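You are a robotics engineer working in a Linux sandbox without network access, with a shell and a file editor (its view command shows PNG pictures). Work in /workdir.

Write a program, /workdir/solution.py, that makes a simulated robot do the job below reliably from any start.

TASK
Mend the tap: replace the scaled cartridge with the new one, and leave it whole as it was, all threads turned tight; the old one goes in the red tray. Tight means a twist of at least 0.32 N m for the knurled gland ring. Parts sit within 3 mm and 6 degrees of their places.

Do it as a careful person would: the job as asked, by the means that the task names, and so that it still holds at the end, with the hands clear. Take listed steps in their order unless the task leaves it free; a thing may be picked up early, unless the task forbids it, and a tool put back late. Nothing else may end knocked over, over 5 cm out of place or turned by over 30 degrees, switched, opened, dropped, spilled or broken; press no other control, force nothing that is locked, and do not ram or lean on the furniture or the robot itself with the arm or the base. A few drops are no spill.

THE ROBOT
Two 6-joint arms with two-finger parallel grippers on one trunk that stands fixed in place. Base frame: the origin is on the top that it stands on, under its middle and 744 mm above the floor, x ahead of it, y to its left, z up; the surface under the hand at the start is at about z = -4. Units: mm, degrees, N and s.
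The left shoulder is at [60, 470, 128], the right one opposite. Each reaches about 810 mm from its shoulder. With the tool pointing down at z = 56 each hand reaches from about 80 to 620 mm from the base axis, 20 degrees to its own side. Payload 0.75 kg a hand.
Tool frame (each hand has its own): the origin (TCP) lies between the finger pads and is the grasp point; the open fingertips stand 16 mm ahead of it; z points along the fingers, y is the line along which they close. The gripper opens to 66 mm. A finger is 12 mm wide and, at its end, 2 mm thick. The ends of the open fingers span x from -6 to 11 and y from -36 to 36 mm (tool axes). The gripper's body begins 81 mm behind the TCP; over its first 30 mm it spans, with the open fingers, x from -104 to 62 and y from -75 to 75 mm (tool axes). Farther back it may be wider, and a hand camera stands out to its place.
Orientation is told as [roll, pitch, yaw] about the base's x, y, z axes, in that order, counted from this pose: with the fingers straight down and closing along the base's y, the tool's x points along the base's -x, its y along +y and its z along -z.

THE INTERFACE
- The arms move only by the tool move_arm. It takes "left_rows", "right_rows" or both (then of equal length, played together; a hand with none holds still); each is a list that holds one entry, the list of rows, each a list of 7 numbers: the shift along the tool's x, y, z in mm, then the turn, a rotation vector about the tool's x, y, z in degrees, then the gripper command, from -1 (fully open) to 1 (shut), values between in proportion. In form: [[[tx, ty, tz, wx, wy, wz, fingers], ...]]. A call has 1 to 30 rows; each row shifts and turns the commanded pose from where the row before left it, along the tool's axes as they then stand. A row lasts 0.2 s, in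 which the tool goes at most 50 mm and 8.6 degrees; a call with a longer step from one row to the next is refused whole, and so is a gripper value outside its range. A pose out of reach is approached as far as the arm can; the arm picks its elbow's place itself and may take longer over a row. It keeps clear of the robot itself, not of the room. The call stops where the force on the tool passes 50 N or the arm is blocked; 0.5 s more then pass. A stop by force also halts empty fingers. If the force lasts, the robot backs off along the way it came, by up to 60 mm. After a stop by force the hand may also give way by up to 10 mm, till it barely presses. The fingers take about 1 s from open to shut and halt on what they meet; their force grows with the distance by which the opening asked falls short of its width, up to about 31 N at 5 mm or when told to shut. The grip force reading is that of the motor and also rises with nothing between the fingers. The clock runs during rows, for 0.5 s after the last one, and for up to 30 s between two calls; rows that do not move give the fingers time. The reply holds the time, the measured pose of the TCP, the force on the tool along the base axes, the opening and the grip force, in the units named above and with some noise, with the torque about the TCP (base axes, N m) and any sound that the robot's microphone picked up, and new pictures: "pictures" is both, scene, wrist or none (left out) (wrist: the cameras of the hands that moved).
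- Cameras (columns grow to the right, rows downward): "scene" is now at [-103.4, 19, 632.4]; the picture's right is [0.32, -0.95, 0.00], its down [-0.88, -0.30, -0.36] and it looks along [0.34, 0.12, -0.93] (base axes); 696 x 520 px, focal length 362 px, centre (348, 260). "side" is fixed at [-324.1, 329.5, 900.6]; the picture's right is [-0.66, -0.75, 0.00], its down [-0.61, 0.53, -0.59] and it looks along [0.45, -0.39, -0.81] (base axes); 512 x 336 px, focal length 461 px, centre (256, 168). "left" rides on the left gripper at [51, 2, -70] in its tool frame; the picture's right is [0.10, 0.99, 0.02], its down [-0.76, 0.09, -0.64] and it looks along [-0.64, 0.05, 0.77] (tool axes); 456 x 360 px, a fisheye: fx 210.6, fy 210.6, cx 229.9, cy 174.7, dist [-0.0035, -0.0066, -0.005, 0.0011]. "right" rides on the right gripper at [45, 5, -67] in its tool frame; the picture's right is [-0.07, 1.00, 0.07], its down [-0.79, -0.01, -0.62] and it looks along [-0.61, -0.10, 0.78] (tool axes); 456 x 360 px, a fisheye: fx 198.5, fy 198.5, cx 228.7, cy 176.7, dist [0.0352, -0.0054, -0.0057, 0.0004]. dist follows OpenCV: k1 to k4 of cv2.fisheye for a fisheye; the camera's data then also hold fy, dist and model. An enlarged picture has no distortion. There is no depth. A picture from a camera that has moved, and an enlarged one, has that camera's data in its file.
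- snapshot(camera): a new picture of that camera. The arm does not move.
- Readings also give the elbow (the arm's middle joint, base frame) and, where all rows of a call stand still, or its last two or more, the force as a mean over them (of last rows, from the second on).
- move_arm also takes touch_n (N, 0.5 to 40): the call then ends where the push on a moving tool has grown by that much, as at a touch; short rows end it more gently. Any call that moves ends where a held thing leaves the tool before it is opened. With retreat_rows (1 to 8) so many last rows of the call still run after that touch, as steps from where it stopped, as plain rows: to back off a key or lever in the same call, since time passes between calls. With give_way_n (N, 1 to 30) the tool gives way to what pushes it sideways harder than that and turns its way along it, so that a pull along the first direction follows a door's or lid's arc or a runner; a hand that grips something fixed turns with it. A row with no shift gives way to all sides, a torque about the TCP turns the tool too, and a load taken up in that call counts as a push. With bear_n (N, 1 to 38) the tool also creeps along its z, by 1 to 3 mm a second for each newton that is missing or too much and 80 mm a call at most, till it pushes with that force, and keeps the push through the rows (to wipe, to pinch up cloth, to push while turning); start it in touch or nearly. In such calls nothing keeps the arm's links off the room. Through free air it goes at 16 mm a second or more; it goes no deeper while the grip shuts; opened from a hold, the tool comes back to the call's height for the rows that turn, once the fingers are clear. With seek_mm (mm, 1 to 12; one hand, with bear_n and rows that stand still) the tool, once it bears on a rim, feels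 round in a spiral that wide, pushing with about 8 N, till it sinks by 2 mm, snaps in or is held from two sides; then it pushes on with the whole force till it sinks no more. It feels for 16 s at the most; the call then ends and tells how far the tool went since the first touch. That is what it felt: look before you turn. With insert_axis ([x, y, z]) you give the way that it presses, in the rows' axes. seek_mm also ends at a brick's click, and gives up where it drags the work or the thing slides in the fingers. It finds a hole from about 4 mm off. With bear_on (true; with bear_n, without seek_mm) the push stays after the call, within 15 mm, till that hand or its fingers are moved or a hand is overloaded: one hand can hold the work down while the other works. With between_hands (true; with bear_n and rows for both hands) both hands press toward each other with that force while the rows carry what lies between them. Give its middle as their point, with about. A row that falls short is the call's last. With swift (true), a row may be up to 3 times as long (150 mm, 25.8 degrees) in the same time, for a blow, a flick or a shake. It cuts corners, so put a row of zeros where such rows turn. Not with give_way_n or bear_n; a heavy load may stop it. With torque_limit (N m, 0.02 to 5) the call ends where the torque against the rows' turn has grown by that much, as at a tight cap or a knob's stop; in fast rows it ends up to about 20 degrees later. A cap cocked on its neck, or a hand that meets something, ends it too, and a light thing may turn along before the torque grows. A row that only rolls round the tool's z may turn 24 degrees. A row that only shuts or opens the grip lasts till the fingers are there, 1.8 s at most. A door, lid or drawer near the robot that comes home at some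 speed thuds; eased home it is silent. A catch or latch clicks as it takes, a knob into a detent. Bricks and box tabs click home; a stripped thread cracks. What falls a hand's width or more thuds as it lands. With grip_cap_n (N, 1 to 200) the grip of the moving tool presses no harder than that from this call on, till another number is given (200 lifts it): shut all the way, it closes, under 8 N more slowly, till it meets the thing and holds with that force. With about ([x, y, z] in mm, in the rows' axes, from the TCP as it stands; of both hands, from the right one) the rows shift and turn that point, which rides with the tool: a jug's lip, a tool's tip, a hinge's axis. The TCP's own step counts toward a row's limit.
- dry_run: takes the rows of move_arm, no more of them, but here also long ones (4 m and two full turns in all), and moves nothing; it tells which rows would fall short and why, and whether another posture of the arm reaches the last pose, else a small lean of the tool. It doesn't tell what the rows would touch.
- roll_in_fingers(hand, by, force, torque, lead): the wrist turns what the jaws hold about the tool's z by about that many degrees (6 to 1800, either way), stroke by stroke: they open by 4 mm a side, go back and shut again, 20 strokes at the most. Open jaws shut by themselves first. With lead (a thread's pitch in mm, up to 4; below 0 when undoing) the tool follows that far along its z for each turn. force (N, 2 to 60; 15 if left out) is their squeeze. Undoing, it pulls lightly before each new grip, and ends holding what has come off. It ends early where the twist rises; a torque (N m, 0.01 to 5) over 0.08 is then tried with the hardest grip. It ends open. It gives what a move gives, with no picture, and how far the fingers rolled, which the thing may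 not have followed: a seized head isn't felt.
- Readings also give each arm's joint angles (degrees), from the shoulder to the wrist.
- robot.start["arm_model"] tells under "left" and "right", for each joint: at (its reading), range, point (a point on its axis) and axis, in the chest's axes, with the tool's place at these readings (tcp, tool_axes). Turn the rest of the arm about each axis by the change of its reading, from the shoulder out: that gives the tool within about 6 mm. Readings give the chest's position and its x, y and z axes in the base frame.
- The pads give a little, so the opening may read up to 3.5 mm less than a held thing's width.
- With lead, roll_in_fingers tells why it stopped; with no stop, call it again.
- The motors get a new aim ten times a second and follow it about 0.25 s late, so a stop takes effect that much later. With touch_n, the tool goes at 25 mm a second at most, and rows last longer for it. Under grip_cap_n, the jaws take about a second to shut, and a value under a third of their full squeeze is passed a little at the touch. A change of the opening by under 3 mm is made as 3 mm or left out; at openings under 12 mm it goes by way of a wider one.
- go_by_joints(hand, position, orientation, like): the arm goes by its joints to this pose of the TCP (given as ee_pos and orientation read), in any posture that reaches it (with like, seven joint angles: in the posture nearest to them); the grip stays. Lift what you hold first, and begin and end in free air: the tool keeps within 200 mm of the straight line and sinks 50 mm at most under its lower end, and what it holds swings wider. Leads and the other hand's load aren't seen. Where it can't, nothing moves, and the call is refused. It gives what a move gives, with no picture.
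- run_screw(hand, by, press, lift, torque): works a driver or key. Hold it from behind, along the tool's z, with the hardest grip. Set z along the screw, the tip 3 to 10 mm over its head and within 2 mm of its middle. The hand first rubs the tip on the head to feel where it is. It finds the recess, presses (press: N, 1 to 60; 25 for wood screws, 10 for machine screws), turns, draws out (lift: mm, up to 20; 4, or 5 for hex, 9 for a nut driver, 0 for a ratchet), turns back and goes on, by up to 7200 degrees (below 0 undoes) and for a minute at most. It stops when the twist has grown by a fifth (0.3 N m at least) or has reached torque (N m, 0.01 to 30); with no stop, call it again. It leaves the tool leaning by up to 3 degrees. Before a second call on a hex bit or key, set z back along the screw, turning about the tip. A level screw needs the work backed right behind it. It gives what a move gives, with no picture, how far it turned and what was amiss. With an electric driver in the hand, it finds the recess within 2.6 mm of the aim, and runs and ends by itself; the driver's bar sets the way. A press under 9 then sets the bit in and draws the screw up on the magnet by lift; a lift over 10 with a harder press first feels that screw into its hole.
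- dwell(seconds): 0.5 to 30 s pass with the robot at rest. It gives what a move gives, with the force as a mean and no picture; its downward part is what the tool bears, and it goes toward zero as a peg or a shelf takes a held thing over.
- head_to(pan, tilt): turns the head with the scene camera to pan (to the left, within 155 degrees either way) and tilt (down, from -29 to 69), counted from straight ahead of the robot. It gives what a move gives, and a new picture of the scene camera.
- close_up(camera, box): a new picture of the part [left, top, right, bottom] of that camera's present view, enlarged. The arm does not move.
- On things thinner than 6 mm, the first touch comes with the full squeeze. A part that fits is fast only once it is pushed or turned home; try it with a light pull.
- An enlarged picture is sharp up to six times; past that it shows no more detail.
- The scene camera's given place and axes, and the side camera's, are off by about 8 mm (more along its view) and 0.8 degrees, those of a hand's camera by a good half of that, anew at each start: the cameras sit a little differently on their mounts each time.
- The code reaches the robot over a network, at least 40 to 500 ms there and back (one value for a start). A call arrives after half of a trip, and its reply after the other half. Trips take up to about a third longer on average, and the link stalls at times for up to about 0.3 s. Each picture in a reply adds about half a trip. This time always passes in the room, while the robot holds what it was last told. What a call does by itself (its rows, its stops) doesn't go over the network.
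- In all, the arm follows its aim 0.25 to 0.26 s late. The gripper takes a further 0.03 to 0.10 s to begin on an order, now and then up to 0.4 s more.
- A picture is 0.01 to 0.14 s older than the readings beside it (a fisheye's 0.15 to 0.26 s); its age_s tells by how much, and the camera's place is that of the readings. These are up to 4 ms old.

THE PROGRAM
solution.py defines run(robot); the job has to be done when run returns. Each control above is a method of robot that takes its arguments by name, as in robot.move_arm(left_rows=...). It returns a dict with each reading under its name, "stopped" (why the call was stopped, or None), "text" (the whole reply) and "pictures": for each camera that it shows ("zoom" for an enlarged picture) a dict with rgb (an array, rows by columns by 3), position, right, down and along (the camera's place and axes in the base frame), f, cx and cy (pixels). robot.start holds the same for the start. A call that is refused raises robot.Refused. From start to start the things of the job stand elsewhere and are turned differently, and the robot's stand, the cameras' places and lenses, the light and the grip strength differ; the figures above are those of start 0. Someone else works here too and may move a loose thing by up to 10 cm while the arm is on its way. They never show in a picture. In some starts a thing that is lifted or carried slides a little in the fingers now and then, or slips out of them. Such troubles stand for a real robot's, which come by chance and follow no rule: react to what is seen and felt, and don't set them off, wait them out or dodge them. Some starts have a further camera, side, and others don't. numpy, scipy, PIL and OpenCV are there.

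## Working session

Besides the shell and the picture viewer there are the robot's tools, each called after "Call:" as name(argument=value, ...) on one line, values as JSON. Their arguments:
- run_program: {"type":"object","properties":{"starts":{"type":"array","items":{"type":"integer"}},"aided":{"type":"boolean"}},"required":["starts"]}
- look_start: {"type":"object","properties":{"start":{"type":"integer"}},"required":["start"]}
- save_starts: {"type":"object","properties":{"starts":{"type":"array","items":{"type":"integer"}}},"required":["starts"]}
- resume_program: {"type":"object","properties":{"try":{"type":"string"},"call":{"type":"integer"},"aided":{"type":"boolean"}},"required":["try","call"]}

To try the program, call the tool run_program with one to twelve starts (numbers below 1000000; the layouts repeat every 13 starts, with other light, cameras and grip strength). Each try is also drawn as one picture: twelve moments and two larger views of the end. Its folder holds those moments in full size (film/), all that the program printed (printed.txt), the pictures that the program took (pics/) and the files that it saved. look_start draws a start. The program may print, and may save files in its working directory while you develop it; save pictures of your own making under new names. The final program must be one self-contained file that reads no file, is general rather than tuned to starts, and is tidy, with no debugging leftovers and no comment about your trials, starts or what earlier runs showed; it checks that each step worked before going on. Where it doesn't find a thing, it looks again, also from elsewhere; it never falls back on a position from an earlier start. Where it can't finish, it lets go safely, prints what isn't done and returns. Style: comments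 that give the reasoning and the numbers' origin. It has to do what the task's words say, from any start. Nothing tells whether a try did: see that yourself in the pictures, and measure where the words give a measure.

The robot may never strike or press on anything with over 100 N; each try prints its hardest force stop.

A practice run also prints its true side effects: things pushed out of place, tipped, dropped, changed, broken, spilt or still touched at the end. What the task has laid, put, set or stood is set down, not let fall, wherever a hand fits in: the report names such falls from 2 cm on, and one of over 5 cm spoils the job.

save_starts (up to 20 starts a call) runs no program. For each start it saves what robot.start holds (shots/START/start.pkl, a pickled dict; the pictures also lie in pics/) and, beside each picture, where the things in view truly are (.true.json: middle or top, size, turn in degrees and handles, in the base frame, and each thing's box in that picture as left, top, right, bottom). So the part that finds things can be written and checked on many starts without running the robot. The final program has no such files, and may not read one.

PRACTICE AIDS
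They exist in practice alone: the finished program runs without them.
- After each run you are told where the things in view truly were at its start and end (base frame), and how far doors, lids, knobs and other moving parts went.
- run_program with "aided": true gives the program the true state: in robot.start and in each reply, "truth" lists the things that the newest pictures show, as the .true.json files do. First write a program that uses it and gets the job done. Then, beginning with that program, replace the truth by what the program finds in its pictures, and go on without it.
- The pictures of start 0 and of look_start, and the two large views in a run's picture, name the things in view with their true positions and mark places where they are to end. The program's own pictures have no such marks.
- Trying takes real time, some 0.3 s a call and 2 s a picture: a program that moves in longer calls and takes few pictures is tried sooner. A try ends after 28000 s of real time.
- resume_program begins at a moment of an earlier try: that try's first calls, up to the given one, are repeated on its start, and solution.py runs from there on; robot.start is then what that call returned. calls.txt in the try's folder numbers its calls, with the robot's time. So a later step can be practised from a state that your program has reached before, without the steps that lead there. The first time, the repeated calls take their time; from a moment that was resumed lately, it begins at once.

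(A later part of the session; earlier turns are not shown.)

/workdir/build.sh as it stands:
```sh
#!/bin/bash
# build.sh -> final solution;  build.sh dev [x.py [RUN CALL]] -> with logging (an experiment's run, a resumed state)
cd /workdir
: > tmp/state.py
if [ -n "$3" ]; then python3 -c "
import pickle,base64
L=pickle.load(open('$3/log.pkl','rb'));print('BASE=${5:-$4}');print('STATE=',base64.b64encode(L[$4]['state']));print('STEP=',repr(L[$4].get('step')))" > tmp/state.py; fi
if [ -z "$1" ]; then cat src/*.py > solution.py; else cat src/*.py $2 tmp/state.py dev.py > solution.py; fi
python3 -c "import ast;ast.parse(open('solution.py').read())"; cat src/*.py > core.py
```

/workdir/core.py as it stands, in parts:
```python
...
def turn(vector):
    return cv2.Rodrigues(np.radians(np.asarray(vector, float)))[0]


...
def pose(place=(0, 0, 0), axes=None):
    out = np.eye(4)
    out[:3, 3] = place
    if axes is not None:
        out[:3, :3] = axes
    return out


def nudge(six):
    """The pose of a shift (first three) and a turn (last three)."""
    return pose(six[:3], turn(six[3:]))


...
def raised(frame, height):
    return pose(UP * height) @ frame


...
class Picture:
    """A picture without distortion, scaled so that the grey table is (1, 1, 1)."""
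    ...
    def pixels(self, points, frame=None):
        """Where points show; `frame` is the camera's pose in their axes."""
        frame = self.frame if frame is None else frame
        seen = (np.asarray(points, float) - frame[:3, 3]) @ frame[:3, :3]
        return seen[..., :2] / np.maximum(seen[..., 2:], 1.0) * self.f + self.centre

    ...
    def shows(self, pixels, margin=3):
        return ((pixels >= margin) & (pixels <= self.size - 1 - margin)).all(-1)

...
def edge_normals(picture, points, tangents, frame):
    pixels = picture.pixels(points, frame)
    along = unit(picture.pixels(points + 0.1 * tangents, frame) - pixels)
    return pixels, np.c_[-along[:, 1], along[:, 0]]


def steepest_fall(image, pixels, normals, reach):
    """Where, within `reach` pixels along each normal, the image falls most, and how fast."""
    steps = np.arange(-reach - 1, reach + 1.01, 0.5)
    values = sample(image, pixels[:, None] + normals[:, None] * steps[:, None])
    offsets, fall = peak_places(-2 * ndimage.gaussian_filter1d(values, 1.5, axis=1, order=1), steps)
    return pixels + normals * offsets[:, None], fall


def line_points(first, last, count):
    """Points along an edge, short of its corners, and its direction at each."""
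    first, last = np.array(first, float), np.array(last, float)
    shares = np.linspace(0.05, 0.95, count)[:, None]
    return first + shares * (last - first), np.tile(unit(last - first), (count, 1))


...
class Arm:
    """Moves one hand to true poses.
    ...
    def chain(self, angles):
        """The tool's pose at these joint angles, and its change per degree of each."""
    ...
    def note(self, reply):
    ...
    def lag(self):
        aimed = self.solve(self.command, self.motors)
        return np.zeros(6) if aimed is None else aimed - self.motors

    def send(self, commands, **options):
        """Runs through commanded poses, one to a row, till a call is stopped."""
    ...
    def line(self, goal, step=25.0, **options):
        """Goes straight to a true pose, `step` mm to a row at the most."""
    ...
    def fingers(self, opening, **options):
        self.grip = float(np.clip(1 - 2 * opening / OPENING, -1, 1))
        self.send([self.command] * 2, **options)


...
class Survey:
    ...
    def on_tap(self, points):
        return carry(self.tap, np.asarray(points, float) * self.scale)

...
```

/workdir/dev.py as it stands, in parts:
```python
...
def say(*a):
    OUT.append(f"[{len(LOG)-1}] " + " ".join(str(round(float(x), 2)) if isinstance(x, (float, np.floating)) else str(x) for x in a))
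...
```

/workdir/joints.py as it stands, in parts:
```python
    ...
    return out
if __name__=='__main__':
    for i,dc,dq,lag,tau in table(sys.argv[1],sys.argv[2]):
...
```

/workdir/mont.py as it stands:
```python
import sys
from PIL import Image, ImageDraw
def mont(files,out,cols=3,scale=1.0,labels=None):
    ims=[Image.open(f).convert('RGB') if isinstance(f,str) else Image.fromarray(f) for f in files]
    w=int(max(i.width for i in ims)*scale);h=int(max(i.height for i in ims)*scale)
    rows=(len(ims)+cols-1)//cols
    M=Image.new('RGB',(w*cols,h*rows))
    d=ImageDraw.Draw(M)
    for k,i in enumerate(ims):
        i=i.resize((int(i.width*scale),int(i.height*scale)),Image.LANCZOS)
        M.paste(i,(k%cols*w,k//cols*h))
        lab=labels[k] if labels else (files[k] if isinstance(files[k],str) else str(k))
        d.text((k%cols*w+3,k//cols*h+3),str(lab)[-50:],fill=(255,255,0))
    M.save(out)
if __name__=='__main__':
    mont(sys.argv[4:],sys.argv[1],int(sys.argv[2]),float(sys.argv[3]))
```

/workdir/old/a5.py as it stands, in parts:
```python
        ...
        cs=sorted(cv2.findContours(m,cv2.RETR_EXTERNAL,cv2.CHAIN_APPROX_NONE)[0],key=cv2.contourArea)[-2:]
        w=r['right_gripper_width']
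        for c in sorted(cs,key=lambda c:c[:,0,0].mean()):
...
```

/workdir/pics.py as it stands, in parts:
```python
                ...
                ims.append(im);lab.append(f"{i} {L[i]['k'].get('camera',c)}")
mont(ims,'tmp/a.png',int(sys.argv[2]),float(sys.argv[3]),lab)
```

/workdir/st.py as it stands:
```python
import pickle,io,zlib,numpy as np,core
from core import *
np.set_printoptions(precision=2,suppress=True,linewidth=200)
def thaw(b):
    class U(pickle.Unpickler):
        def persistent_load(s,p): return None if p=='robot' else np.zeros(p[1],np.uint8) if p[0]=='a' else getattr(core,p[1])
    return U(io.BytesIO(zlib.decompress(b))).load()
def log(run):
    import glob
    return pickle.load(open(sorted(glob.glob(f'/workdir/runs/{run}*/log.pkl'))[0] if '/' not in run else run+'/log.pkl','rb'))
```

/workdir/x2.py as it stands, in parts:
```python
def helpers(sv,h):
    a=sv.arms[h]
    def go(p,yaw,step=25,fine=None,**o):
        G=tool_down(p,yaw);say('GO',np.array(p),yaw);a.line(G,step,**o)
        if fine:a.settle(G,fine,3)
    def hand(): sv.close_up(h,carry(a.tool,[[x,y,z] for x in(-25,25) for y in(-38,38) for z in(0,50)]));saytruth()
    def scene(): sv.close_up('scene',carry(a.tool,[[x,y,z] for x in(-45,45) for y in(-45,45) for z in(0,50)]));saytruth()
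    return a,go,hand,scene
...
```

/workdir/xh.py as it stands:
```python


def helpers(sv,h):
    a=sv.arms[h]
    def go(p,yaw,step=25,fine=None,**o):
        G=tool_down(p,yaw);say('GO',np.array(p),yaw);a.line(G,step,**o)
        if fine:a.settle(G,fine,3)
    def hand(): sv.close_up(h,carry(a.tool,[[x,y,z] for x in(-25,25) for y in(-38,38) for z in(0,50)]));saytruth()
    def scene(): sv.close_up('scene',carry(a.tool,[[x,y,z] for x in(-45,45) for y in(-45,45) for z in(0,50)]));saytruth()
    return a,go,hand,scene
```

```bash
cd /workdir && (cat xh.py; cat <<'E'
def run(robot):
    sv=thaw(robot);a,go,hand,scene=helpers(sv,'right');h='right'
    for dz in(4,4,4,2,2,2,2,4,4,8,8,0,0,-8,-8,-8,-8,-8):
        a.send([raised(a.command,dz)]);say(a.lag(),a.torque)
    hand()
E
) > x2.py && ./build.sh dev x2.py runs/007_start1 30 193
```

```text
(no output)
```

Call:
resume_program(try="007_start1", call=193, aided=true)

```text
start 1: the program ran to its end; ended at 282 s after 19 calls; force stops 0; side effects: cw cartridge old is still touched; cw gland was turned back after it was tightened; picture: runs/010_start1/film.png
truly, at the start (base frame, mm): new cartridge middle [67.0, -342.0, 23.0], turned -125.0 degrees; knurled gland ring middle [107.0, -121.0, 89.0], turned -99.0 degrees; blue tap knob middle [107.0, -121.0, 121.0], turned -99.0 degrees; red tray top [142.0, 188.0, -4.0], turned -80.0 degrees; leaflet middle [336.0, -167.0, 132.0], turned -92.0 degrees
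truly, at the end (base frame, mm): new cartridge middle [67.0, -342.0, 23.0], turned -125.0 degrees; knurled gland ring middle [107.0, -121.0, 95.0], turned -166.0 degrees; blue tap knob middle [14.0, -218.0, 4.0], turned -60.0 degrees; scaled cartridge middle [107.0, -120.0, 92.0], turned -100.0 degrees; red tray top [142.0, 188.0, -4.0], turned -80.0 degrees; leaflet middle [336.0, -167.0, 132.0], turned -92.0 degrees; red tray middle [142.0, 188.0, 7.0], turned -80.0 degrees
```

```bash
cd /workdir && grep -v GO runs/010_start1/out.txt | cut -c1-270 | uniq -f1
```

```text
[194]     r t 267.7 [ 112.8 -123.   112.7] [-0.1 -0.2 19.6] F [ -1.7 -15.6 -10.7] Tz -0.01 w 45.2 33.2
[194] [ 0.29 -0.67 -0.96  0.15  0.02  0.35] [ 0.61 -0.08 -0.01]
[195]     r t 268.5 [ 112.8 -123.   112.8] [-0.3 -0.1 19.6] F [  0.  -14.7 -15.3] Tz 0.0 w 45.2 33.3
[195] [ 0.29 -1.06 -1.27  0.15  0.5   0.37] [ 0.62 -0.07  0.  ]
[196]     r t 269.3 [ 113.  -122.9  113.8] [-0.7  0.1 19.6] F [  0.2 -12.7 -22.6] Tz -0.02 w 45.5 33.4
[196] [ 0.31 -1.54 -1.28  0.16  0.54  0.4 ] [ 0.45 -0.09 -0.02]
[197]     r t 270.1 [ 112.6 -123.   115.2] [-0.9  0.2 19.6] F [ -0.7 -11.4 -24.7] Tz 0.01 w 45.2 32.5
[197] [ 0.23 -1.66 -1.23  0.16  0.39  0.32] [ 0.51 -0.09  0.01]
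[198]     r t 270.9 [ 112.6 -123.   115.9] [-1.   0.2 19.6] F [ -0.6 -11.2 -25.3] Tz 0.04 w 45.0 32.6
[198] [ 0.2  -1.79 -1.33  0.21  0.53  0.29] [ 0.5  -0.1   0.04]
[199]     r t 271.7 [ 112.5 -123.2  117.1] [-1.1  0.3 19.6] F [ -0.5 -10.6 -25.2] Tz 0.05 w 45.0 31.8
[199] [ 0.21 -1.87 -1.4   0.17  0.54  0.32] [ 0.52 -0.15  0.05]
[200]     r t 273.1 [ 112.8 -122.1  123.6] [-1.1  0.1 19.6] F [-1.  -0.6 -0.1] Tz -0.02 w 17.8 33.4 stopped in row 1 (right hand): the held thing left the tool; the commanded pose is now the measured one
[200] [0. 0. 0. 0. 0. 0.] [ 0.01 -0.08 -0.02]
[201]     r t 273.9 [ 112.6 -122.6  123.7] [-1.2  0.2 19.7] F [-0.6 -6.  -9.3] Tz 0.01 w 17.8 33.1
[201] [ 0.   -0.23 -0.48 -0.04  0.58  0.13] [ 0.56 -0.17  0.01]
[202]     r t 274.7 [ 112.3 -123.4  126.3] [-1.4  0.4 19.6] F [ -1.5  -6.  -13.1] Tz -0.03 w 6.5 32.3
[202] [ 0.02 -0.33 -0.65 -0.13  0.57  0.09] [ 0.64 -0.11 -0.03]
[203]     r t 275.5 [ 112.2 -123.7  129.3] [-1.7  0.5 19.6] F [ -0.4  -3.7 -19.1] Tz -0.04 w 6.5 32.3
[203] [ 0.02 -0.76 -1.12 -0.17  1.12  0.12] [ 0.76 -0.01 -0.04]
[204]     r t 276.3 [ 111.9 -123.9  133.8] [-2.1  0.8 19.5] F [ -1.4  -7.4 -27.5] Tz 0.04 w 6.8 33.2
[204] [ 0.02 -1.17 -1.29 -0.25  1.21  0.16] [ 0.7  -0.04  0.04]
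[205]     r t 277.1 [ 111.9 -123.9  134. ] [-2.1  0.8 19.5] F [ -0.9  -7.3 -27.2] Tz 0.01 w 6.5 32.7
[205] [ 0.02 -1.16 -1.27 -0.25  1.17  0.15] [ 0.75 -0.03  0.01]
[206]     r t 277.9 [ 111.9 -123.9  134. ] [-2.1  0.8 19.5] F [ -2.   -6.8 -28. ] Tz 0.0 w 6.5 33.4
[206] [ 0.02 -1.16 -1.27 -0.25  1.17  0.15] [ 0.77 -0.02  0.  ]
[207]     r t 278.7 [ 111.9 -123.8  134. ] [-2.1  0.8 19.5] F [ 0.   4.7 -6.3] Tz 0.06 w 6.5 33.0
[207] [ 0.02 -0.77 -0.17 -0.24 -0.33  0.12] [-0.29  0.13  0.06]
[208]     r t 279.5 [ 111.9 -122.3  133.5] [-1.3  0.3 19.5] F [ 2.9  8.1 11.7] Tz 0.06 w 6.5 33.1
[208] [-0.06 -0.    0.4  -0.18 -0.71 -0.01] [-0.61  0.18  0.06]
[209]     r t 280.3 [ 112.  -121.6  132.6] [-0.6 -0.  19.5] F [ 1.6  5.5 18.9] Tz -0.02 w 6.5 33.0
[209] [-0.06  0.8   0.82 -0.15 -1.13 -0.05] [-0.66  0.15 -0.02]
[210]     r t 281.1 [ 112.2 -122.1  128.6] [-0.2 -0.2 19.6] F [ 1.9  1.  23.7] Tz -0.02 w 6.5 32.9
[210] [-0.01  1.46  0.83 -0.15 -1.35 -0.01] [-0.71  0.09 -0.02]
[211]     r t 281.9 [ 112.8 -121.9  125.4] [ 0.1 -0.5 19.7] F [-0.8 -2.7 33.2] Tz 0.01 w 6.5 33.1
[211] [ 0.01  2.02  1.11 -0.02 -1.8   0.05] [-0.81  0.1   0.01]
[212] TRUTH scaled:[107, -120, 92] y-100 t1 blue:[14, -218, 4] y-60 t0 knurled:[107, -121, 95] y-166 t0 new:[67, -342, 23] y-125 t0
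[212] survey [ 112.45 -123.79   -1.6 ] 99.89 [3.11 3.09 6.86 0.43 0.41 0.39] [0. 0. 0. 0. 0. 0.] [0. 0. 0. 0. 0. 0.] [-1.63  9.55  2.06  0.06  0.22  0.2 ] [ 0.31 -0.01  0.12 -1.65 -1.08  0.48]
[212] cpu 0.11
```

```bash
cd /workdir && (cat xh.py; cat <<'E'
def run(robot):
    sv=thaw(robot);a,go,hand,scene=helpers(sv,'right');h='right'
    a.note(robot.start);a.command=a.chain(a.motors+[0,-.3,-.3,0,-.2,0])[0]
    for d in[1]*6+[2]*5+[5]*4+[0,20,0,-2,-2,-2,-2]:
        a.send([a.command@pose(axes=turn([0,0,d]))]);say(a.lag(),a.torque)
        if d in(5,0):hand()
    hand()
    a.fingers(58)
    a.note(robot.roll_in_fingers(hand='right',by=-200,force=30,lead=-1.5));hand()
    a.note(robot.roll_in_fingers(hand='right',by=400,force=30,lead=1.5,torque=0.45));hand()
E
) > x2.py && ./build.sh dev x2.py runs/007_start1 30 87
```

```text
(no output)
```

Call:
resume_program(try="006_start1", call=87, aided=true)

```text
start 1: the program ran to its end; ended at 154 s after 34 calls; force stops 0; side effects: the hand isn't clear of cw cartridge old; picture: runs/011_start1/film.png
truly, at the start (base frame, mm): new cartridge middle [67.0, -342.0, 23.0], turned -125.0 degrees; knurled gland ring middle [107.0, -121.0, 89.0], turned -99.0 degrees; blue tap knob middle [107.0, -121.0, 121.0], turned -99.0 degrees; red tray top [142.0, 188.0, -4.0], turned -80.0 degrees; leaflet middle [336.0, -167.0, 132.0], turned -92.0 degrees
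truly, at the end (base frame, mm): new cartridge middle [67.0, -342.0, 23.0], turned -125.0 degrees; knurled gland ring middle [107.0, -121.0, 89.0], turned -126.0 degrees; blue tap knob middle [14.0, -218.0, 4.0], turned -60.0 degrees; scaled cartridge middle [107.0, -121.0, 92.0], turned -99.0 degrees; red tray top [142.0, 188.0, -4.0], turned -80.0 degrees; leaflet middle [336.0, -167.0, 132.0], turned -92.0 degrees; red tray middle [142.0, 188.0, 7.0], turned -80.0 degrees
```

```bash
cd /workdir && grep -v GO runs/011_start1/out.txt | cut -c1-370 | uniq -f1
```

```text
[87]     r t 96.4 [ 112.4 -123.1  105.5] [ 0.1 -0.1 19.6] F [ -3.8 -15.4   0.7] Tz -0.01 w 45.2 32.0
[88]     r t 97.2 [ 112.4 -123.1  105.5] [ 0.1 -0.1 19.3] F [ -2.8 -14.2  -0.4] Tz 0.09 w 45.2 32.3
[88] [ 0.   -0.3  -0.31 -0.   -0.19  0.7 ] [ 0.25 -0.08  0.09]
[89]     r t 98.0 [ 112.4 -123.2  105.5] [ 0.1 -0.1 18.1] F [ -1.1 -14.1  -0.7] Tz 0.01 w 45.2 32.9
[89] [-0.01 -0.31 -0.28  0.03 -0.25  0.48] [ 0.37 -0.03  0.01]
[90]     r t 98.8 [ 112.4 -123.2  105.5] [ 0.1 -0.1 17.5] F [ -1.1 -14.5  -0.9] Tz 0.05 w 45.2 32.5
[90] [-0.01 -0.3  -0.3   0.02 -0.24  0.89] [0.62 0.02 0.05]
[91]     r t 99.6 [ 112.4 -123.1  105.5] [ 0.   0.  16.5] F [ -3.  -18.3   0.6] Tz 0.11 w 45.2 32.7
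[91] [ 0.03 -0.39 -0.19 -0.05 -0.36  0.95] [ 0.79 -0.02  0.11]
[92]     r t 100.4 [ 112.4 -123.1  105.5] [-0.   0.  15.2] F [ 0.5 -6.4  0.5] Tz 0.06 w 45.2 33.2
[92] [ 0.02 -0.42 -0.15 -0.03 -0.43  0.63] [0.13 0.29 0.06]
[93]     r t 101.2 [ 112.4 -123.1  105.5] [-0.  -0.1 14.5] F [ -2.2 -12.5   0. ] Tz 0.14 w 45.2 32.4
[93] [-0.03 -0.39 -0.19  0.06 -0.36  0.85] [ 0.34 -0.07  0.14]
[94]     r t 102.0 [ 112.4 -123.1  105.5] [-0.1 -0.1 12.8] F [ -1.6 -11.9  -0.7] Tz 0.17 w 45.2 33.2
[94] [-0.03 -0.42 -0.15  0.07 -0.42  1.14] [ 0.4  -0.15  0.17]
[95]     r t 102.8 [ 112.3 -123.2  105.5] [-0.1 -0.1 10.4] F [ -1.3 -11.2   0.7] Tz 0.12 w 45.2 32.9
[95] [-0.04 -0.42 -0.15  0.06 -0.45  0.74] [0.59 0.18 0.12]
[96]     r t 103.6 [ 112.4 -123.2  105.5] [-0. -0.  9.] F [-2.2 -7.1 -0.4] Tz 0.19 w 45.2 32.8
[96] [-0.01 -0.4  -0.18  0.03 -0.41  1.38] [ 0.38 -0.11  0.19]
[97]     r t 104.4 [ 112.3 -123.2  105.5] [-0.1 -0.1  7.2] F [ -2.3 -12.9   0. ] Tz 0.25 w 45.2 32.7
[97] [-0.08 -0.41 -0.16  0.13 -0.44  1.47] [ 0.52 -0.11  0.25]
[98]     r t 105.2 [ 112.4 -123.2  105.5] [-0.  -0.1  5.4] F [ -2.9 -13.1  -0.2] Tz 0.28 w 45.2 33.1
[98] [-0.05 -0.38 -0.19  0.1  -0.39  1.72] [ 0.64 -0.06  0.28]
[99]     r t 106.0 [ 112.4 -123.2  105.4] [-0.1 -0.1  0.9] F [-0.6 -7.3  0.3] Tz 0.41 w 45.2 32.8
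[99] [-0.03 -0.44 -0.14  0.06 -0.47  2.26] [ 0.35 -0.03  0.41]
[100] TRUTH scaled:[107, -121, 92] y-99 t0 blue:[14, -218, 4] y-60 t0 knurled:[107, -121, 89] y-118 t0 new:[67, -342, 23] y-125 t0
[101]     r t 107.0 [ 112.6 -123.3  105.4] [-0.1 -0.1 -3.7] F [ -1.3 -11.8  -0.3] Tz 0.52 w 45.2 32.8
[101] [-0.01 -0.41 -0.18  0.09 -0.43  2.67] [0.22 0.1  0.52]
[102] TRUTH scaled:[107, -121, 92] y-99 t0 blue:[14, -218, 4] y-60 t0 knurled:[107, -121, 89] y-121 t0 new:[67, -342, 23] y-125 t0
[103]     r t 108.0 [ 113.6 -123.4  105.5] [-0.  -0.3 -9.1] F [ -1.  -11.5  -0.7] Tz 0.43 w 45.2 33.2
[103] [ 0.04 -0.39 -0.18  0.32 -0.42  2.22] [0.37 0.07 0.43]
[104] TRUTH scaled:[107, -121, 92] y-99 t0 blue:[14, -218, 4] y-60 t0 knurled:[107, -121, 89] y-121 t0 new:[67, -342, 23] y-125 t0
[105]     r t 108.9 [ 114.7 -123.8  105.5] [ -0.1  -0.4 -14.3] F [ 1.1 -6.9  2.3] Tz 0.36 w 45.0 33.0
[105] [ 0.17 -0.42 -0.15  0.42 -0.53  2.11] [0.32 0.03 0.36]
[106] TRUTH scaled:[107, -121, 92] y-99 t0 blue:[14, -218, 4] y-60 t0 knurled:[107, -121, 89] y-121 t0 new:[67, -342, 23] y-125 t0
[107]     r t 109.9 [ 114.7 -123.9  105.5] [ -0.1  -0.4 -14.5] F [ 0.2 -6.1  2.1] Tz 0.35 w 44.8 32.0
[107] [ 0.18 -0.4  -0.17  0.42 -0.52  1.92] [ 0.45 -0.04  0.35]
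[108] TRUTH scaled:[107, -121, 92] y-99 t0 blue:[14, -218, 4] y-60 t0 knurled:[107, -121, 89] y-121 t0 new:[67, -342, 23] y-125 t0
[109]     r t 110.9 [ 112.8 -123.8  105.6] [ -0.1  -0.4 -33.4] F [ 1.  -6.1  2.4] Tz 0.69 w 45.5 32.8
[109] [-0.08 -0.43 -0.12  0.31 -0.65  2.81] [-0.53  0.02  0.69]
[110]     r t 111.9 [ 112.8 -123.7  105.6] [ -0.1  -0.5 -33.8] F [-1.8 -7.3  2. ] Tz 0.62 w 45.2 32.9
[110] [-0.13 -0.46 -0.07  0.39 -0.69  2.32] [-0.6   0.11  0.62]
[111] TRUTH scaled:[107, -121, 92] y-99 t0 blue:[14, -218, 4] y-60 t0 knurled:[107, -121, 89] y-126 t0 new:[67, -342, 23] y-125 t0
[112]     r t 112.8 [ 112.8 -123.7  105.6] [ -0.1  -0.4 -33.9] F [ -3.2 -13.2  -0.1] Tz 0.13 w 45.2 33.5
[112] [-0.07 -0.44 -0.11  0.3  -0.64  0.31] [-0.1  -0.12  0.13]
[113]     r t 113.6 [ 112.8 -123.7  105.6] [ -0.1  -0.3 -33.8] F [ -3.5 -12.    0.5] Tz -0.35 w 45.2 33.1
[113] [-0.02 -0.41 -0.14  0.2  -0.59 -1.5 ] [-0.24 -0.16 -0.35]
[114]     r t 114.4 [ 112.3 -123.3  105.6] [ -0.2  -0.  -31.6] F [ -4.3 -17.2   0.4] Tz -0.38 w 45.2 32.7
[114] [ 0.04 -0.48 -0.05 -0.09 -0.64 -1.12] [ 0.07 -0.09 -0.38]
[115]     r t 115.2 [ 112.  -123.2  105.5] [ -0.2   0.  -29.7] F [ -3.6 -10.9   1.3] Tz -0.24 w 45.0 32.4
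[115] [ 0.02 -0.51 -0.04 -0.15 -0.64 -1.22] [-0.47  0.04 -0.24]
[116] TRUTH scaled:[107, -121, 92] y-99 t0 blue:[14, -218, 4] y-60 t0 knurled:[107, -121, 89] y-126 t0 new:[67, -342, 23] y-125 t0
[117]     r t 117.4 [ 111.6 -123.1  105.5] [ -0.3   0.1 -28.9] F [-0.5  0.2 -1.2] Tz 0.01 w 57.8 0.1
[118]     r t 150.7 [  97.  -144.6  124.5] [-0.4  0.7 49.5] F [-1.9 -3.5 -3.2] Tz 0.02 w 66.0 0.0 stopped: the force on the tool changed by as much as was asked; the commanded pose is now the measured one fingers rolled: -63.0 strokes: 3
[119] TRUTH scaled:[107, -121, 92] y-99 t0 blue:[14, -218, 4] y-60 t0 knurled:[107, -121, 89] y-126 t0 new:[67, -342, 23] y-125 t0
[120]     r t 153.5 [  97.8 -143.9  124.6] [-0.3  0.4 49. ] F [0.4 3.7 0.1] Tz 0.01 w 0.0 22.7 fingers rolled: 0.0 strokes: 0 stopped: the jaws are shut, and hold nothing
[121] TRUTH scaled:[107, -121, 92] y-99 t0 blue:[14, -218, 4] y-60 t0 knurled:[107, -121, 89] y-126 t0 new:[67, -342, 23] y-125 t0
[121] survey [ 112.45 -123.79   -1.6 ] 99.89 [3.11 3.09 6.86 0.43 0.41 0.39] [0. 0. 0. 0. 0. 0.] [0. 0. 0. 0. 0. 0.] [-1.63  9.55  2.06  0.06  0.22  0.2 ] [ 0.31 -0.01  0.12 -1.65 -1.08  0.48]
[121] cpu 0.28
```

```bash
cd /workdir && (cat xh.py; cat <<'E'
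def run(robot):
    sv=thaw(robot);a,go,hand,scene=helpers(sv,'right');h='right'
    go(sv.on_tap([0,0,190]),20)
    c=a.lag()+a.motors
    for k in range(8): a.send([a.command])
    for k in range(12): a.send([raised(a.command,.01*(-1)**k)])
    for k in range(12): a.send([raised(a.command,.2*(-1)**k)])
    for j,s,n in((0,.05,10),(1,.2,13),(2,.1,13),(3,.1,8),(4,.1,10)):
        for d in [1]*n+[-1]*(2*n)+[1]*n:
            c[j]+=d*s;a.send([a.chain(c)[0]])
E
) > x2.py && ./build.sh dev x2.py runs/009_start1 233
```

```text
(no output)
```

Call:
resume_program(try="009_start1", call=233)

```text
start 1: the program ran to its end; ended at 515 s after 249 calls; force stops 0; side effects: none; picture: runs/012_start1/film.png
truly, at the start (base frame, mm): new cartridge middle [67.0, -342.0, 23.0], turned -125.0 degrees; knurled gland ring middle [107.0, -121.0, 89.0], turned -99.0 degrees; blue tap knob middle [107.0, -121.0, 121.0], turned -99.0 degrees; red tray top [142.0, 188.0, -4.0], turned -80.0 degrees; leaflet middle [336.0, -167.0, 132.0], turned -92.0 degrees
truly, at the end (base frame, mm): new cartridge middle [67.0, -342.0, 23.0], turned -125.0 degrees; knurled gland ring middle [111.0, -248.0, 0.0], turned 108.0 degrees; blue tap knob middle [14.0, -218.0, 4.0], turned -60.0 degrees; scaled cartridge middle [107.0, -121.0, 92.0], turned -99.0 degrees; red tray top [142.0, 188.0, -4.0], turned -80.0 degrees; leaflet middle [336.0, -167.0, 132.0], turned -92.0 degrees; red tray middle [142.0, 188.0, 7.0], turned -80.0 degrees
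```

```bash
cd /workdir && cat > jplot.py <<'E'
from st import *
import sys,matplotlib;matplotlib.use('Agg');import matplotlib.pyplot as plt
L=log(sys.argv[1]);R=[]
for i,e in enumerate(L):
    if 'state' in e:
        a=thaw(e['state']).arms['right'];J=a.chain(a.motors)[1]
        R.append(np.r_[i,a.motors,a.lag()+a.motors,-(J[:3].T@a.force*.0573+J[3:].T@a.torque)])
R=np.array(R);f,ax=plt.subplots(5,1,figsize=(16,14))
for j in range(5):
    ax[j].plot(R[:,0],R[:,1+j],'.-',R[:,0],R[:,7+j],'-');ax[j].grid();t=ax[j].twinx();t.plot(R[:,0],R[:,13+j],'g:',lw=1)
plt.tight_layout();plt.savefig('tmp/a.png',dpi=90)
E
python3 jplot.py 012
```

```text
Traceback (most recent call last):
  File "/workdir/jplot.py", line 2, in <module>
    import sys,matplotlib;matplotlib.use('Agg');import matplotlib.pyplot as plt
    ^^^^^^^^^^^^^^^^^^^^^
ModuleNotFoundError: No module named 'matplotlib'
```

View /workdir/tmp/a.png

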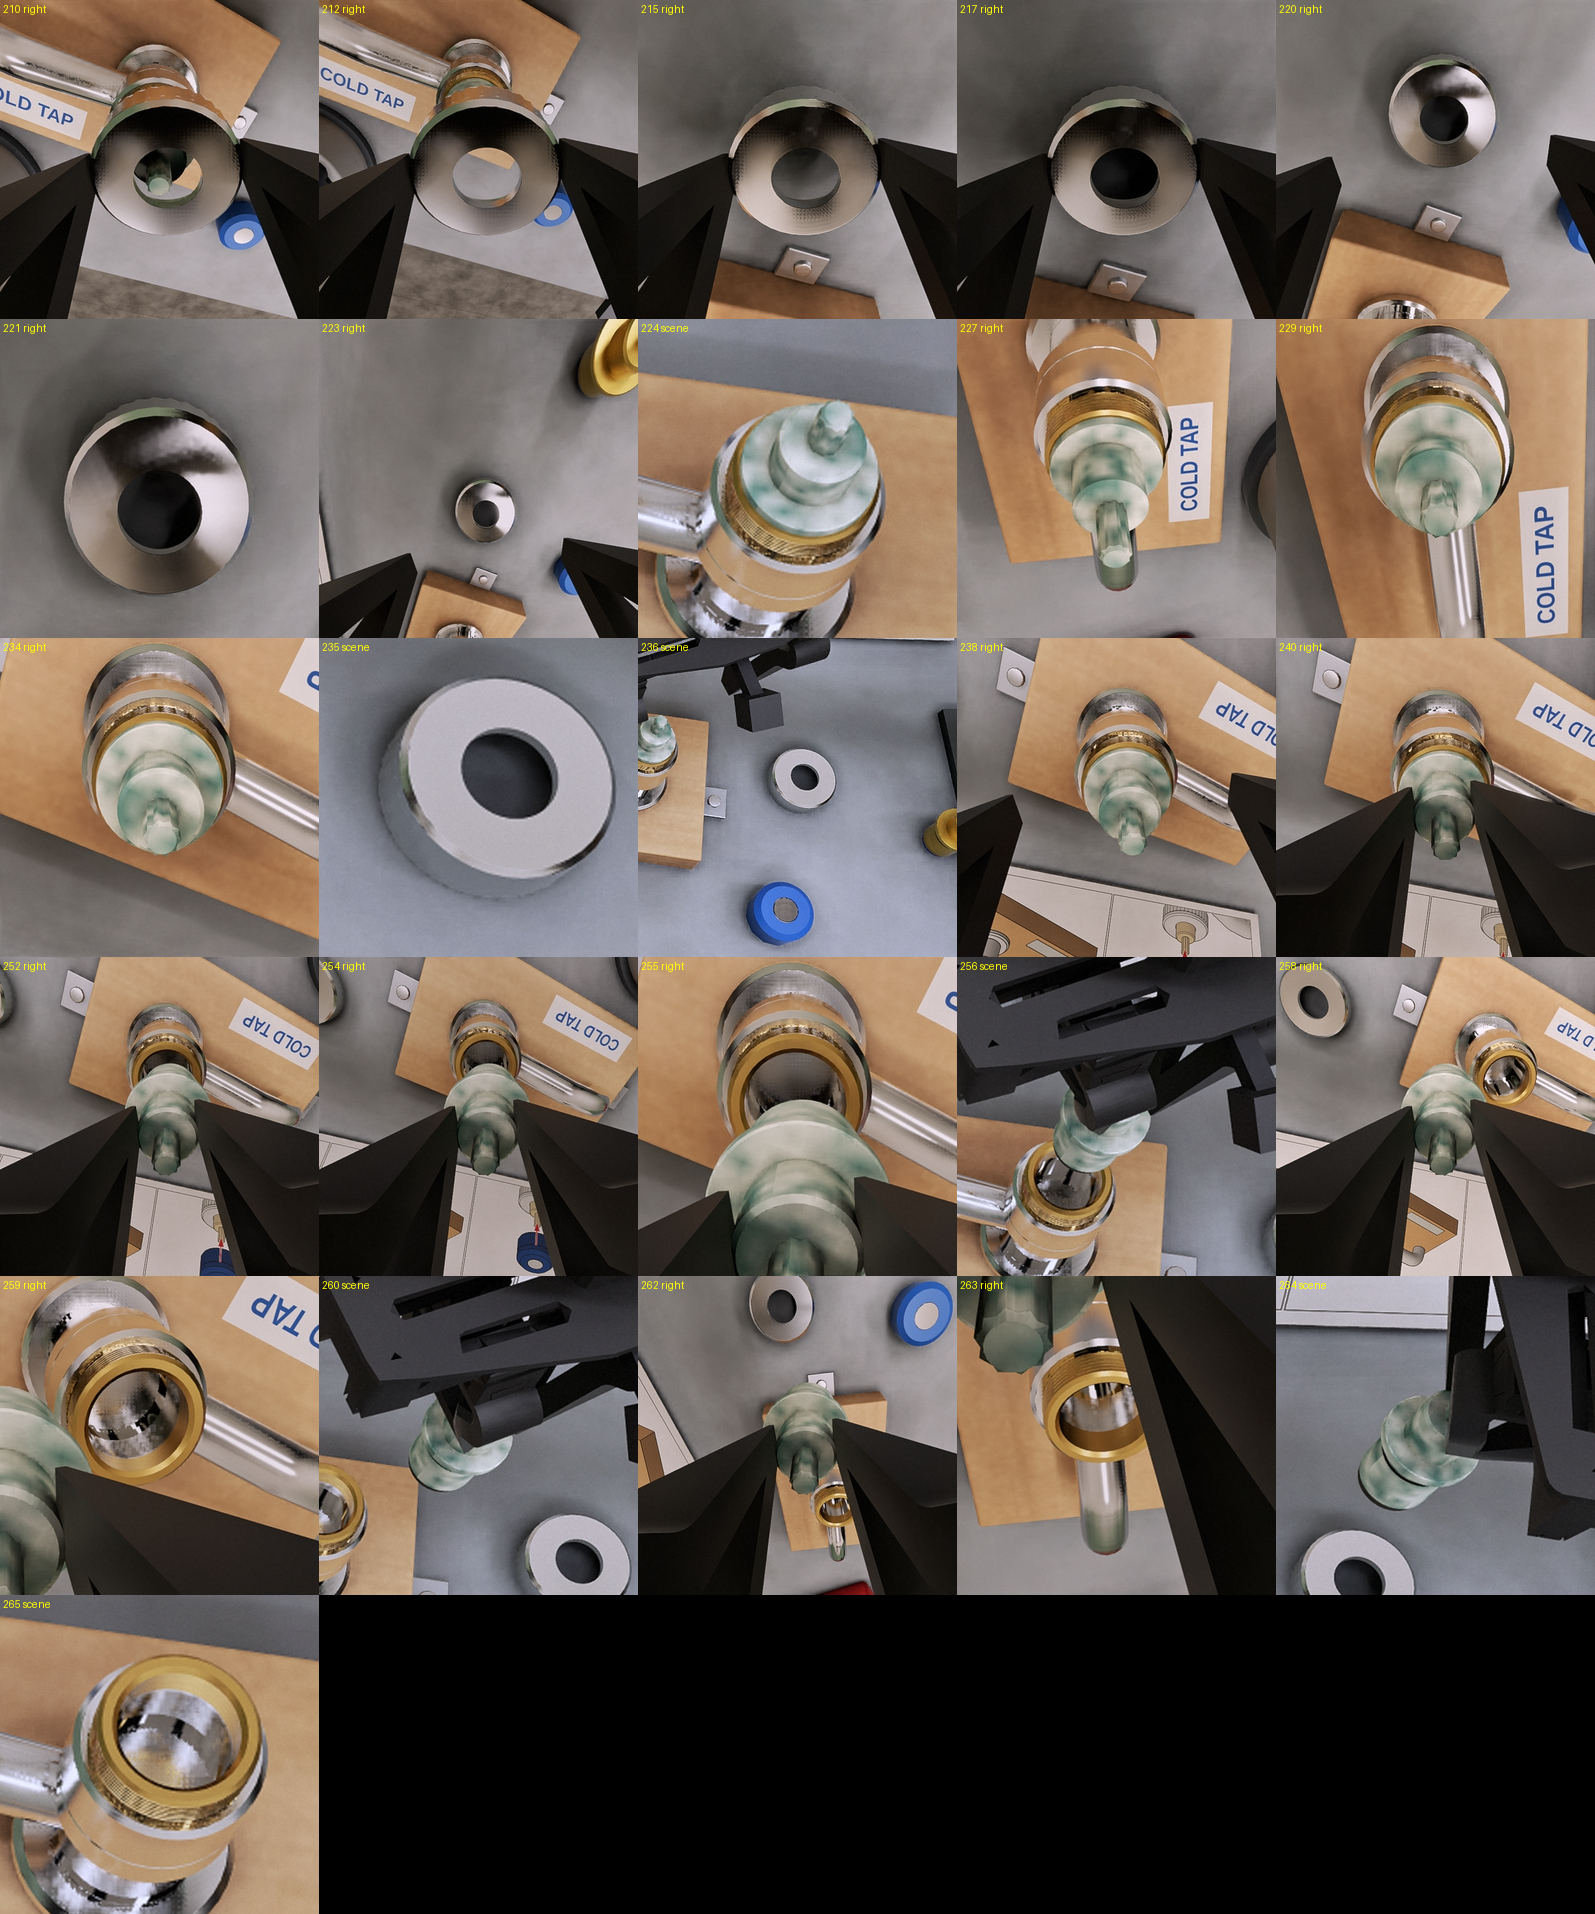

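```bash
cd /workdir && rm tmp/a.png; cat > jplot.py <<'E'
from st import *
import sys
L=log(sys.argv[1]);R=[]
for i,e in enumerate(L):
    if 'state' in e:
        a=thaw(e['state']).arms['right'];J=a.chain(a.motors)[1]
        R.append(np.r_[i,a.motors,a.lag()+a.motors,-(J[:3].T@a.force*.0573+J[3:].T@a.torque)])
R=np.array(R);im=np.full((1000,1400,3),255,np.uint8)
x=(R[:,0]-R[0,0])/np.ptp(R[:,0])*1340+50
for j in range(5):
    q,c=R[:,1+j],R[:,7+j];lo,hi=min(q.min(),c.min()),max(q.max(),c.max())
    Y=lambda v:200*j+190-(v-lo)/(hi-lo)*180
    for g in np.arange(np.ceil(lo*2)/2,hi,.5):
        cv2.line(im,(50,int(Y(g))),(1400,int(Y(g))),(220,220,220));cv2.putText(im,'%.1f'%g,(0,int(Y(g))),0,.4,(0,0,0))
    for v,col in((q,(255,0,0)),(c,(0,0,255))): cv2.polylines(im,[np.c_[x,Y(v)].astype(np.int32)],False,col,1,cv2.LINE_AA)
cv2.imwrite('tmp/a.png',im);np.save('tmp/sysid.npy',R)
E
python3 jplot.py 012
```

```text
(no output)
```

View /workdir/tmp/a.png

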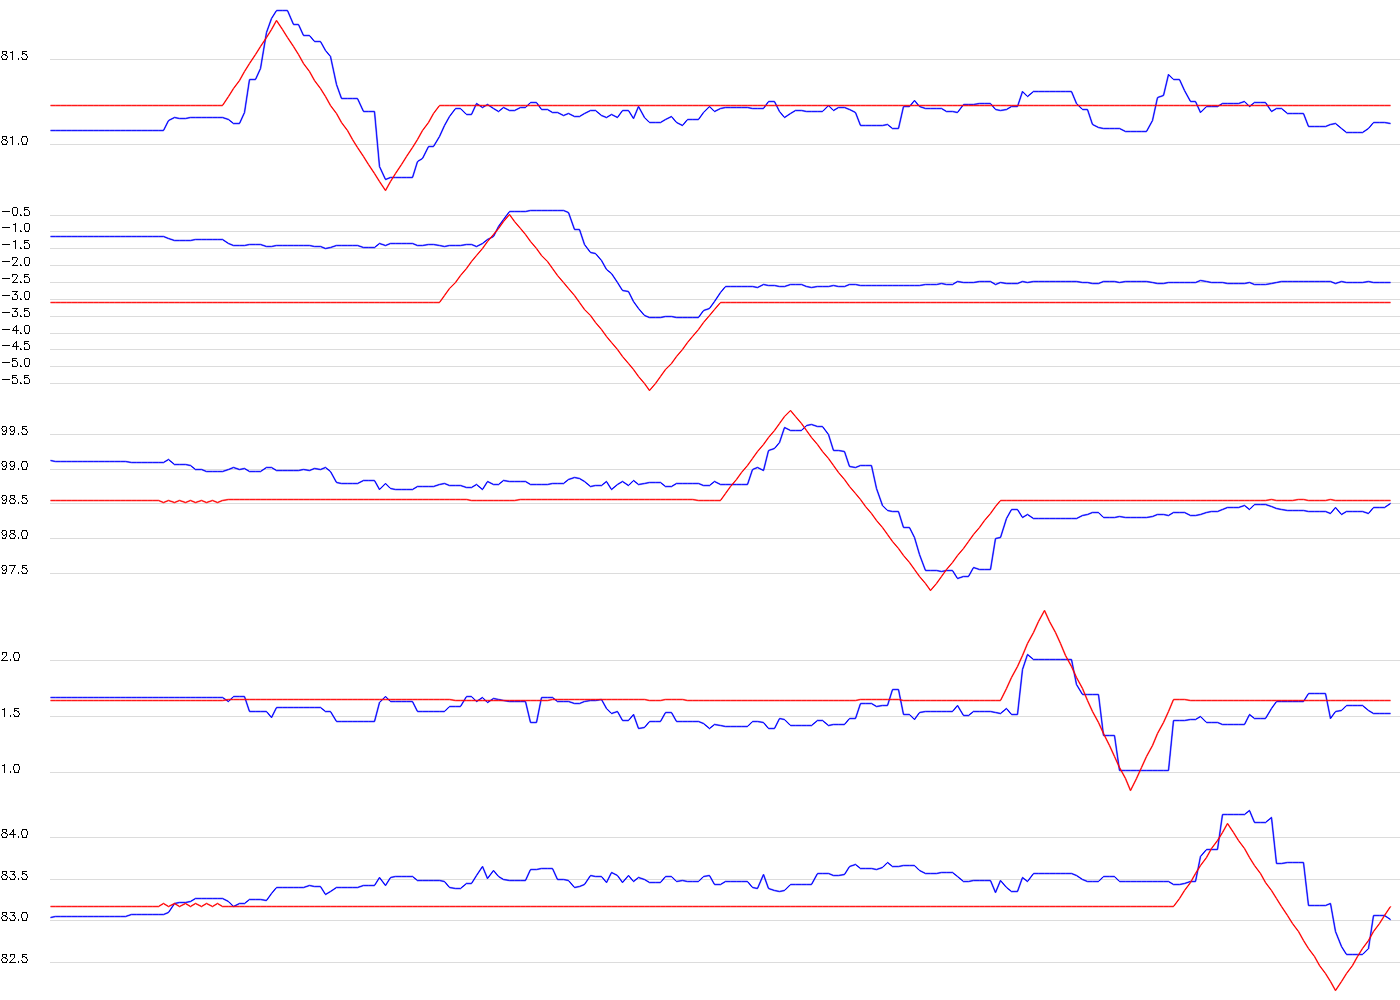

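```bash
cd /workdir && python3 - <<'E'
from st import *
from mont import mont
ims=[]
for r in('005_start8','005_start21'):
    L=log('runs/'+r)
    Z=[(e[1],e[2]) for e in L if e[0]=='close_up'][-4:]
    for k,rr in Z:
        print(k,rr['pictures']['zoom']['f'],[x for x in rr.keys()][:3]);ims.append(rr['pictures']['zoom']['rgb'])
mont([np.clip((i/255.)**.6*255,0,255).astype(np.uint8) for i in ims],'tmp/a.png',4,.8,[str(i) for i in range(8)])
E
```

```text
{'camera': 'right', 'box': [130, 90, 330, 250]} 437.5 ['stopped', 'text', '2.00 times; it has an f, cx and cy of its own']
{'camera': 'right', 'box': [130, 90, 330, 250]} 437.5 ['stopped', 'text', '2.00 times; it has an f, cx and cy of its own']
{'camera': 'right', 'box': [130, 90, 330, 250]} 437.5 ['stopped', 'text', '2.00 times; it has an f, cx and cy of its own']
{'camera': 'right', 'box': [130, 90, 330, 250]} 437.5 ['stopped', 'text', '2.00 times; it has an f, cx and cy of its own']
{'camera': 'right', 'box': [130, 90, 330, 250]} 395.2 ['stopped', 'text', '1.94 times; it has an f, cx and cy of its own']
{'camera': 'right', 'box': [130, 90, 330, 250]} 395.2 ['stopped', 'text', '1.94 times; it has an f, cx and cy of its own']
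{'camera': 'right', 'box': [130, 90, 330, 250]} 395.2 ['stopped', 'text', '1.94 times; it has an f, cx and cy of its own']
{'camera': 'right', 'box': [130, 90, 330, 250]} 395.2 ['stopped', 'text', '1.94 times; it has an f, cx and cy of its own']
```

View /workdir/tmp/a.png

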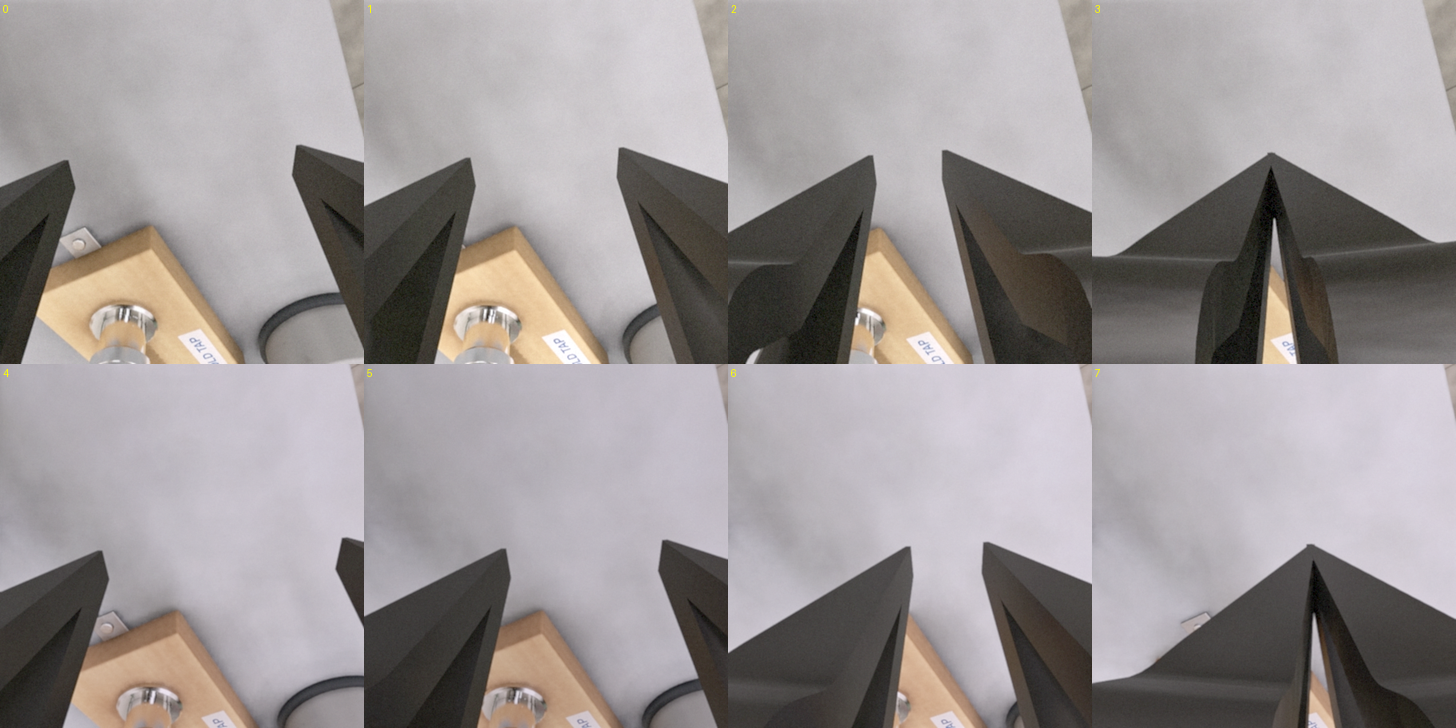

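```bash
cd /workdir && cat > tmp/fg.py <<'E'
import sys;sys.path.insert(0,'.')
from st import *
import types
D=[]
for r,m in(('005_start8',[0.44,0.05,0.06,0.5,2.66,-9.38]),('005_start21',[-0.28,-0.36,-0.09,-7.77,0.84,8.31])):
    L=log('runs/'+r);a=Arm(types.SimpleNamespace(start=L[0][2]),'right')
    M=a.told_mount@nudge(np.r_[m[3:],m[:3]]);Z=[]
    for n,k,rr in L:
        if 'right_gripper_width' in rr:w=rr['right_gripper_width']
        if n=='close_up':Z.append((Picture(rr['pictures']['zoom'],M),w))
    D.append((a.told_mount,M,Z[-4:-1]));print([z[1] for z in Z[-4:]],M[:3,3],a.told_mount[:3,3])
def outline(g,w):
    E=[]
    for s in(1,-1):
        P=np.array([[g[0],g[1],0],[g[2],g[3],16.3],[g[2],0,g[6]],[g[4],0,g[6]],[g[5],g[7],0]])+[0,w/2+g[8],0]
        P[:,1]*=s
        for i in(0,2,3):
            p,t=line_points(P[i],P[i+1],15);E.append((p,-t*s))
    return [np.vstack(c) for c in zip(*E)]
if __name__=='__main__':
  g=np.array([13,9,8.2,1.4,-1.8,-6,16.3,0,0]+[0]*3,float)
  for reach in(14,10,6,3,3):
    O=[]
    for k,(_,M,Z) in enumerate(D):
        for pic,w in Z:
            F=pose(g[9:]*(k-.5))@M
            p,t=outline(g,w);px,n=edge_normals(pic,p,t,F)
            f,fall=steepest_fall(-np.minimum(pic.value,.9),px,n,reach);use=pic.shows(px)&(fall>.08);O.append((k,M,pic,w,f,n,use))
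    def res(g): return np.concatenate([((pic.pixels(outline(g,w)[0],pose(g[9:]*(k-.5))@M)-f)*n).sum(1)[u] for k,M,pic,w,f,n,u in O])
    fit=least_squares(res,g,loss='soft_l1');g=fit.x;print(g,fit.fun.std(),len(fit.fun))
E
python3 tmp/fg.py
```

```text
[65.9, 43.0, 19.9, 0.0] [ 53.81   2.34 -74.11] [ 50.94   1.26 -64.84]
[66.1, 43.0, 20.0, 0.0] [ 48.67  -2.53 -61.5 ] [ 53.07   5.85 -67.85]
[13.    9.    8.17  1.4  -1.8  -6.   16.63  0.    2.53  0.65  0.73 -4.71] 2.2196515235734025e-08 3
[ 13.     9.   -67.01   1.4  150.85  -6.   -97.9    0.   -14.11 -33.73   6.36 -18.71] 1.9138456142472493 6
[-197.47  -52.09  238.17   49.61  151.6    -4.3   -96.78    8.85  -14.41   14.84    6.56  -90.14] 0.0038827811645314593 4
[-197.47  -52.09  238.17   49.61  151.6    -4.3   -96.78    8.85  -14.41   14.84    6.56  -90.14] nan 0
[-197.47  -52.09  238.17   49.61  151.6    -4.3   -96.78    8.85  -14.41   14.84    6.56  -90.14] nan 0
numpy/_core/_methods.py:222: RuntimeWarning: Degrees of freedom <= 0 for slice
  ret = _var(a, axis=axis, dtype=dtype, out=out, ddof=ddof,
numpy/_core/_methods.py:180: RuntimeWarning: invalid value encountered in divide
  arrmean = um.true_divide(arrmean, div, out=arrmean,
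numpy/_core/_methods.py:214: RuntimeWarning: invalid value encountered in scalar divide
  ret = ret.dtype.type(ret / rcount)
```

```bash
cd /workdir && sed -i 's/(p,-t\*s)/(p,t*s)/' tmp/fg.py && python3 tmp/fg.py
```

```text
[65.9, 43.0, 19.9, 0.0] [ 53.81   2.34 -74.11] [ 50.94   1.26 -64.84]
[66.1, 43.0, 20.0, 0.0] [ 48.67  -2.53 -61.5 ] [ 53.07   5.85 -67.85]
[11.42  9.16  8.07  2.22 -1.82 -7.95 16.53  1.57 -0.01 -0.17  0.41  0.5 ] 1.003853515347473 527
[11.56  8.77  8.12  1.85 -1.83 -8.21 16.52  1.81 -0.01 -0.18  0.42  0.57] 0.989727113817754 526
[11.55  8.78  8.13  1.84 -1.83 -8.23 16.53  1.81 -0.01 -0.18  0.42  0.57] 0.9886152492411773 526
[11.55  8.8   8.14  1.83 -1.83 -8.23 16.52  1.81 -0.01 -0.19  0.42  0.57] 0.9847987434393175 526
[11.55  8.79  8.14  1.82 -1.83 -8.23 16.52  1.81 -0.01 -0.19  0.42  0.58] 0.9848455516521144 526
```

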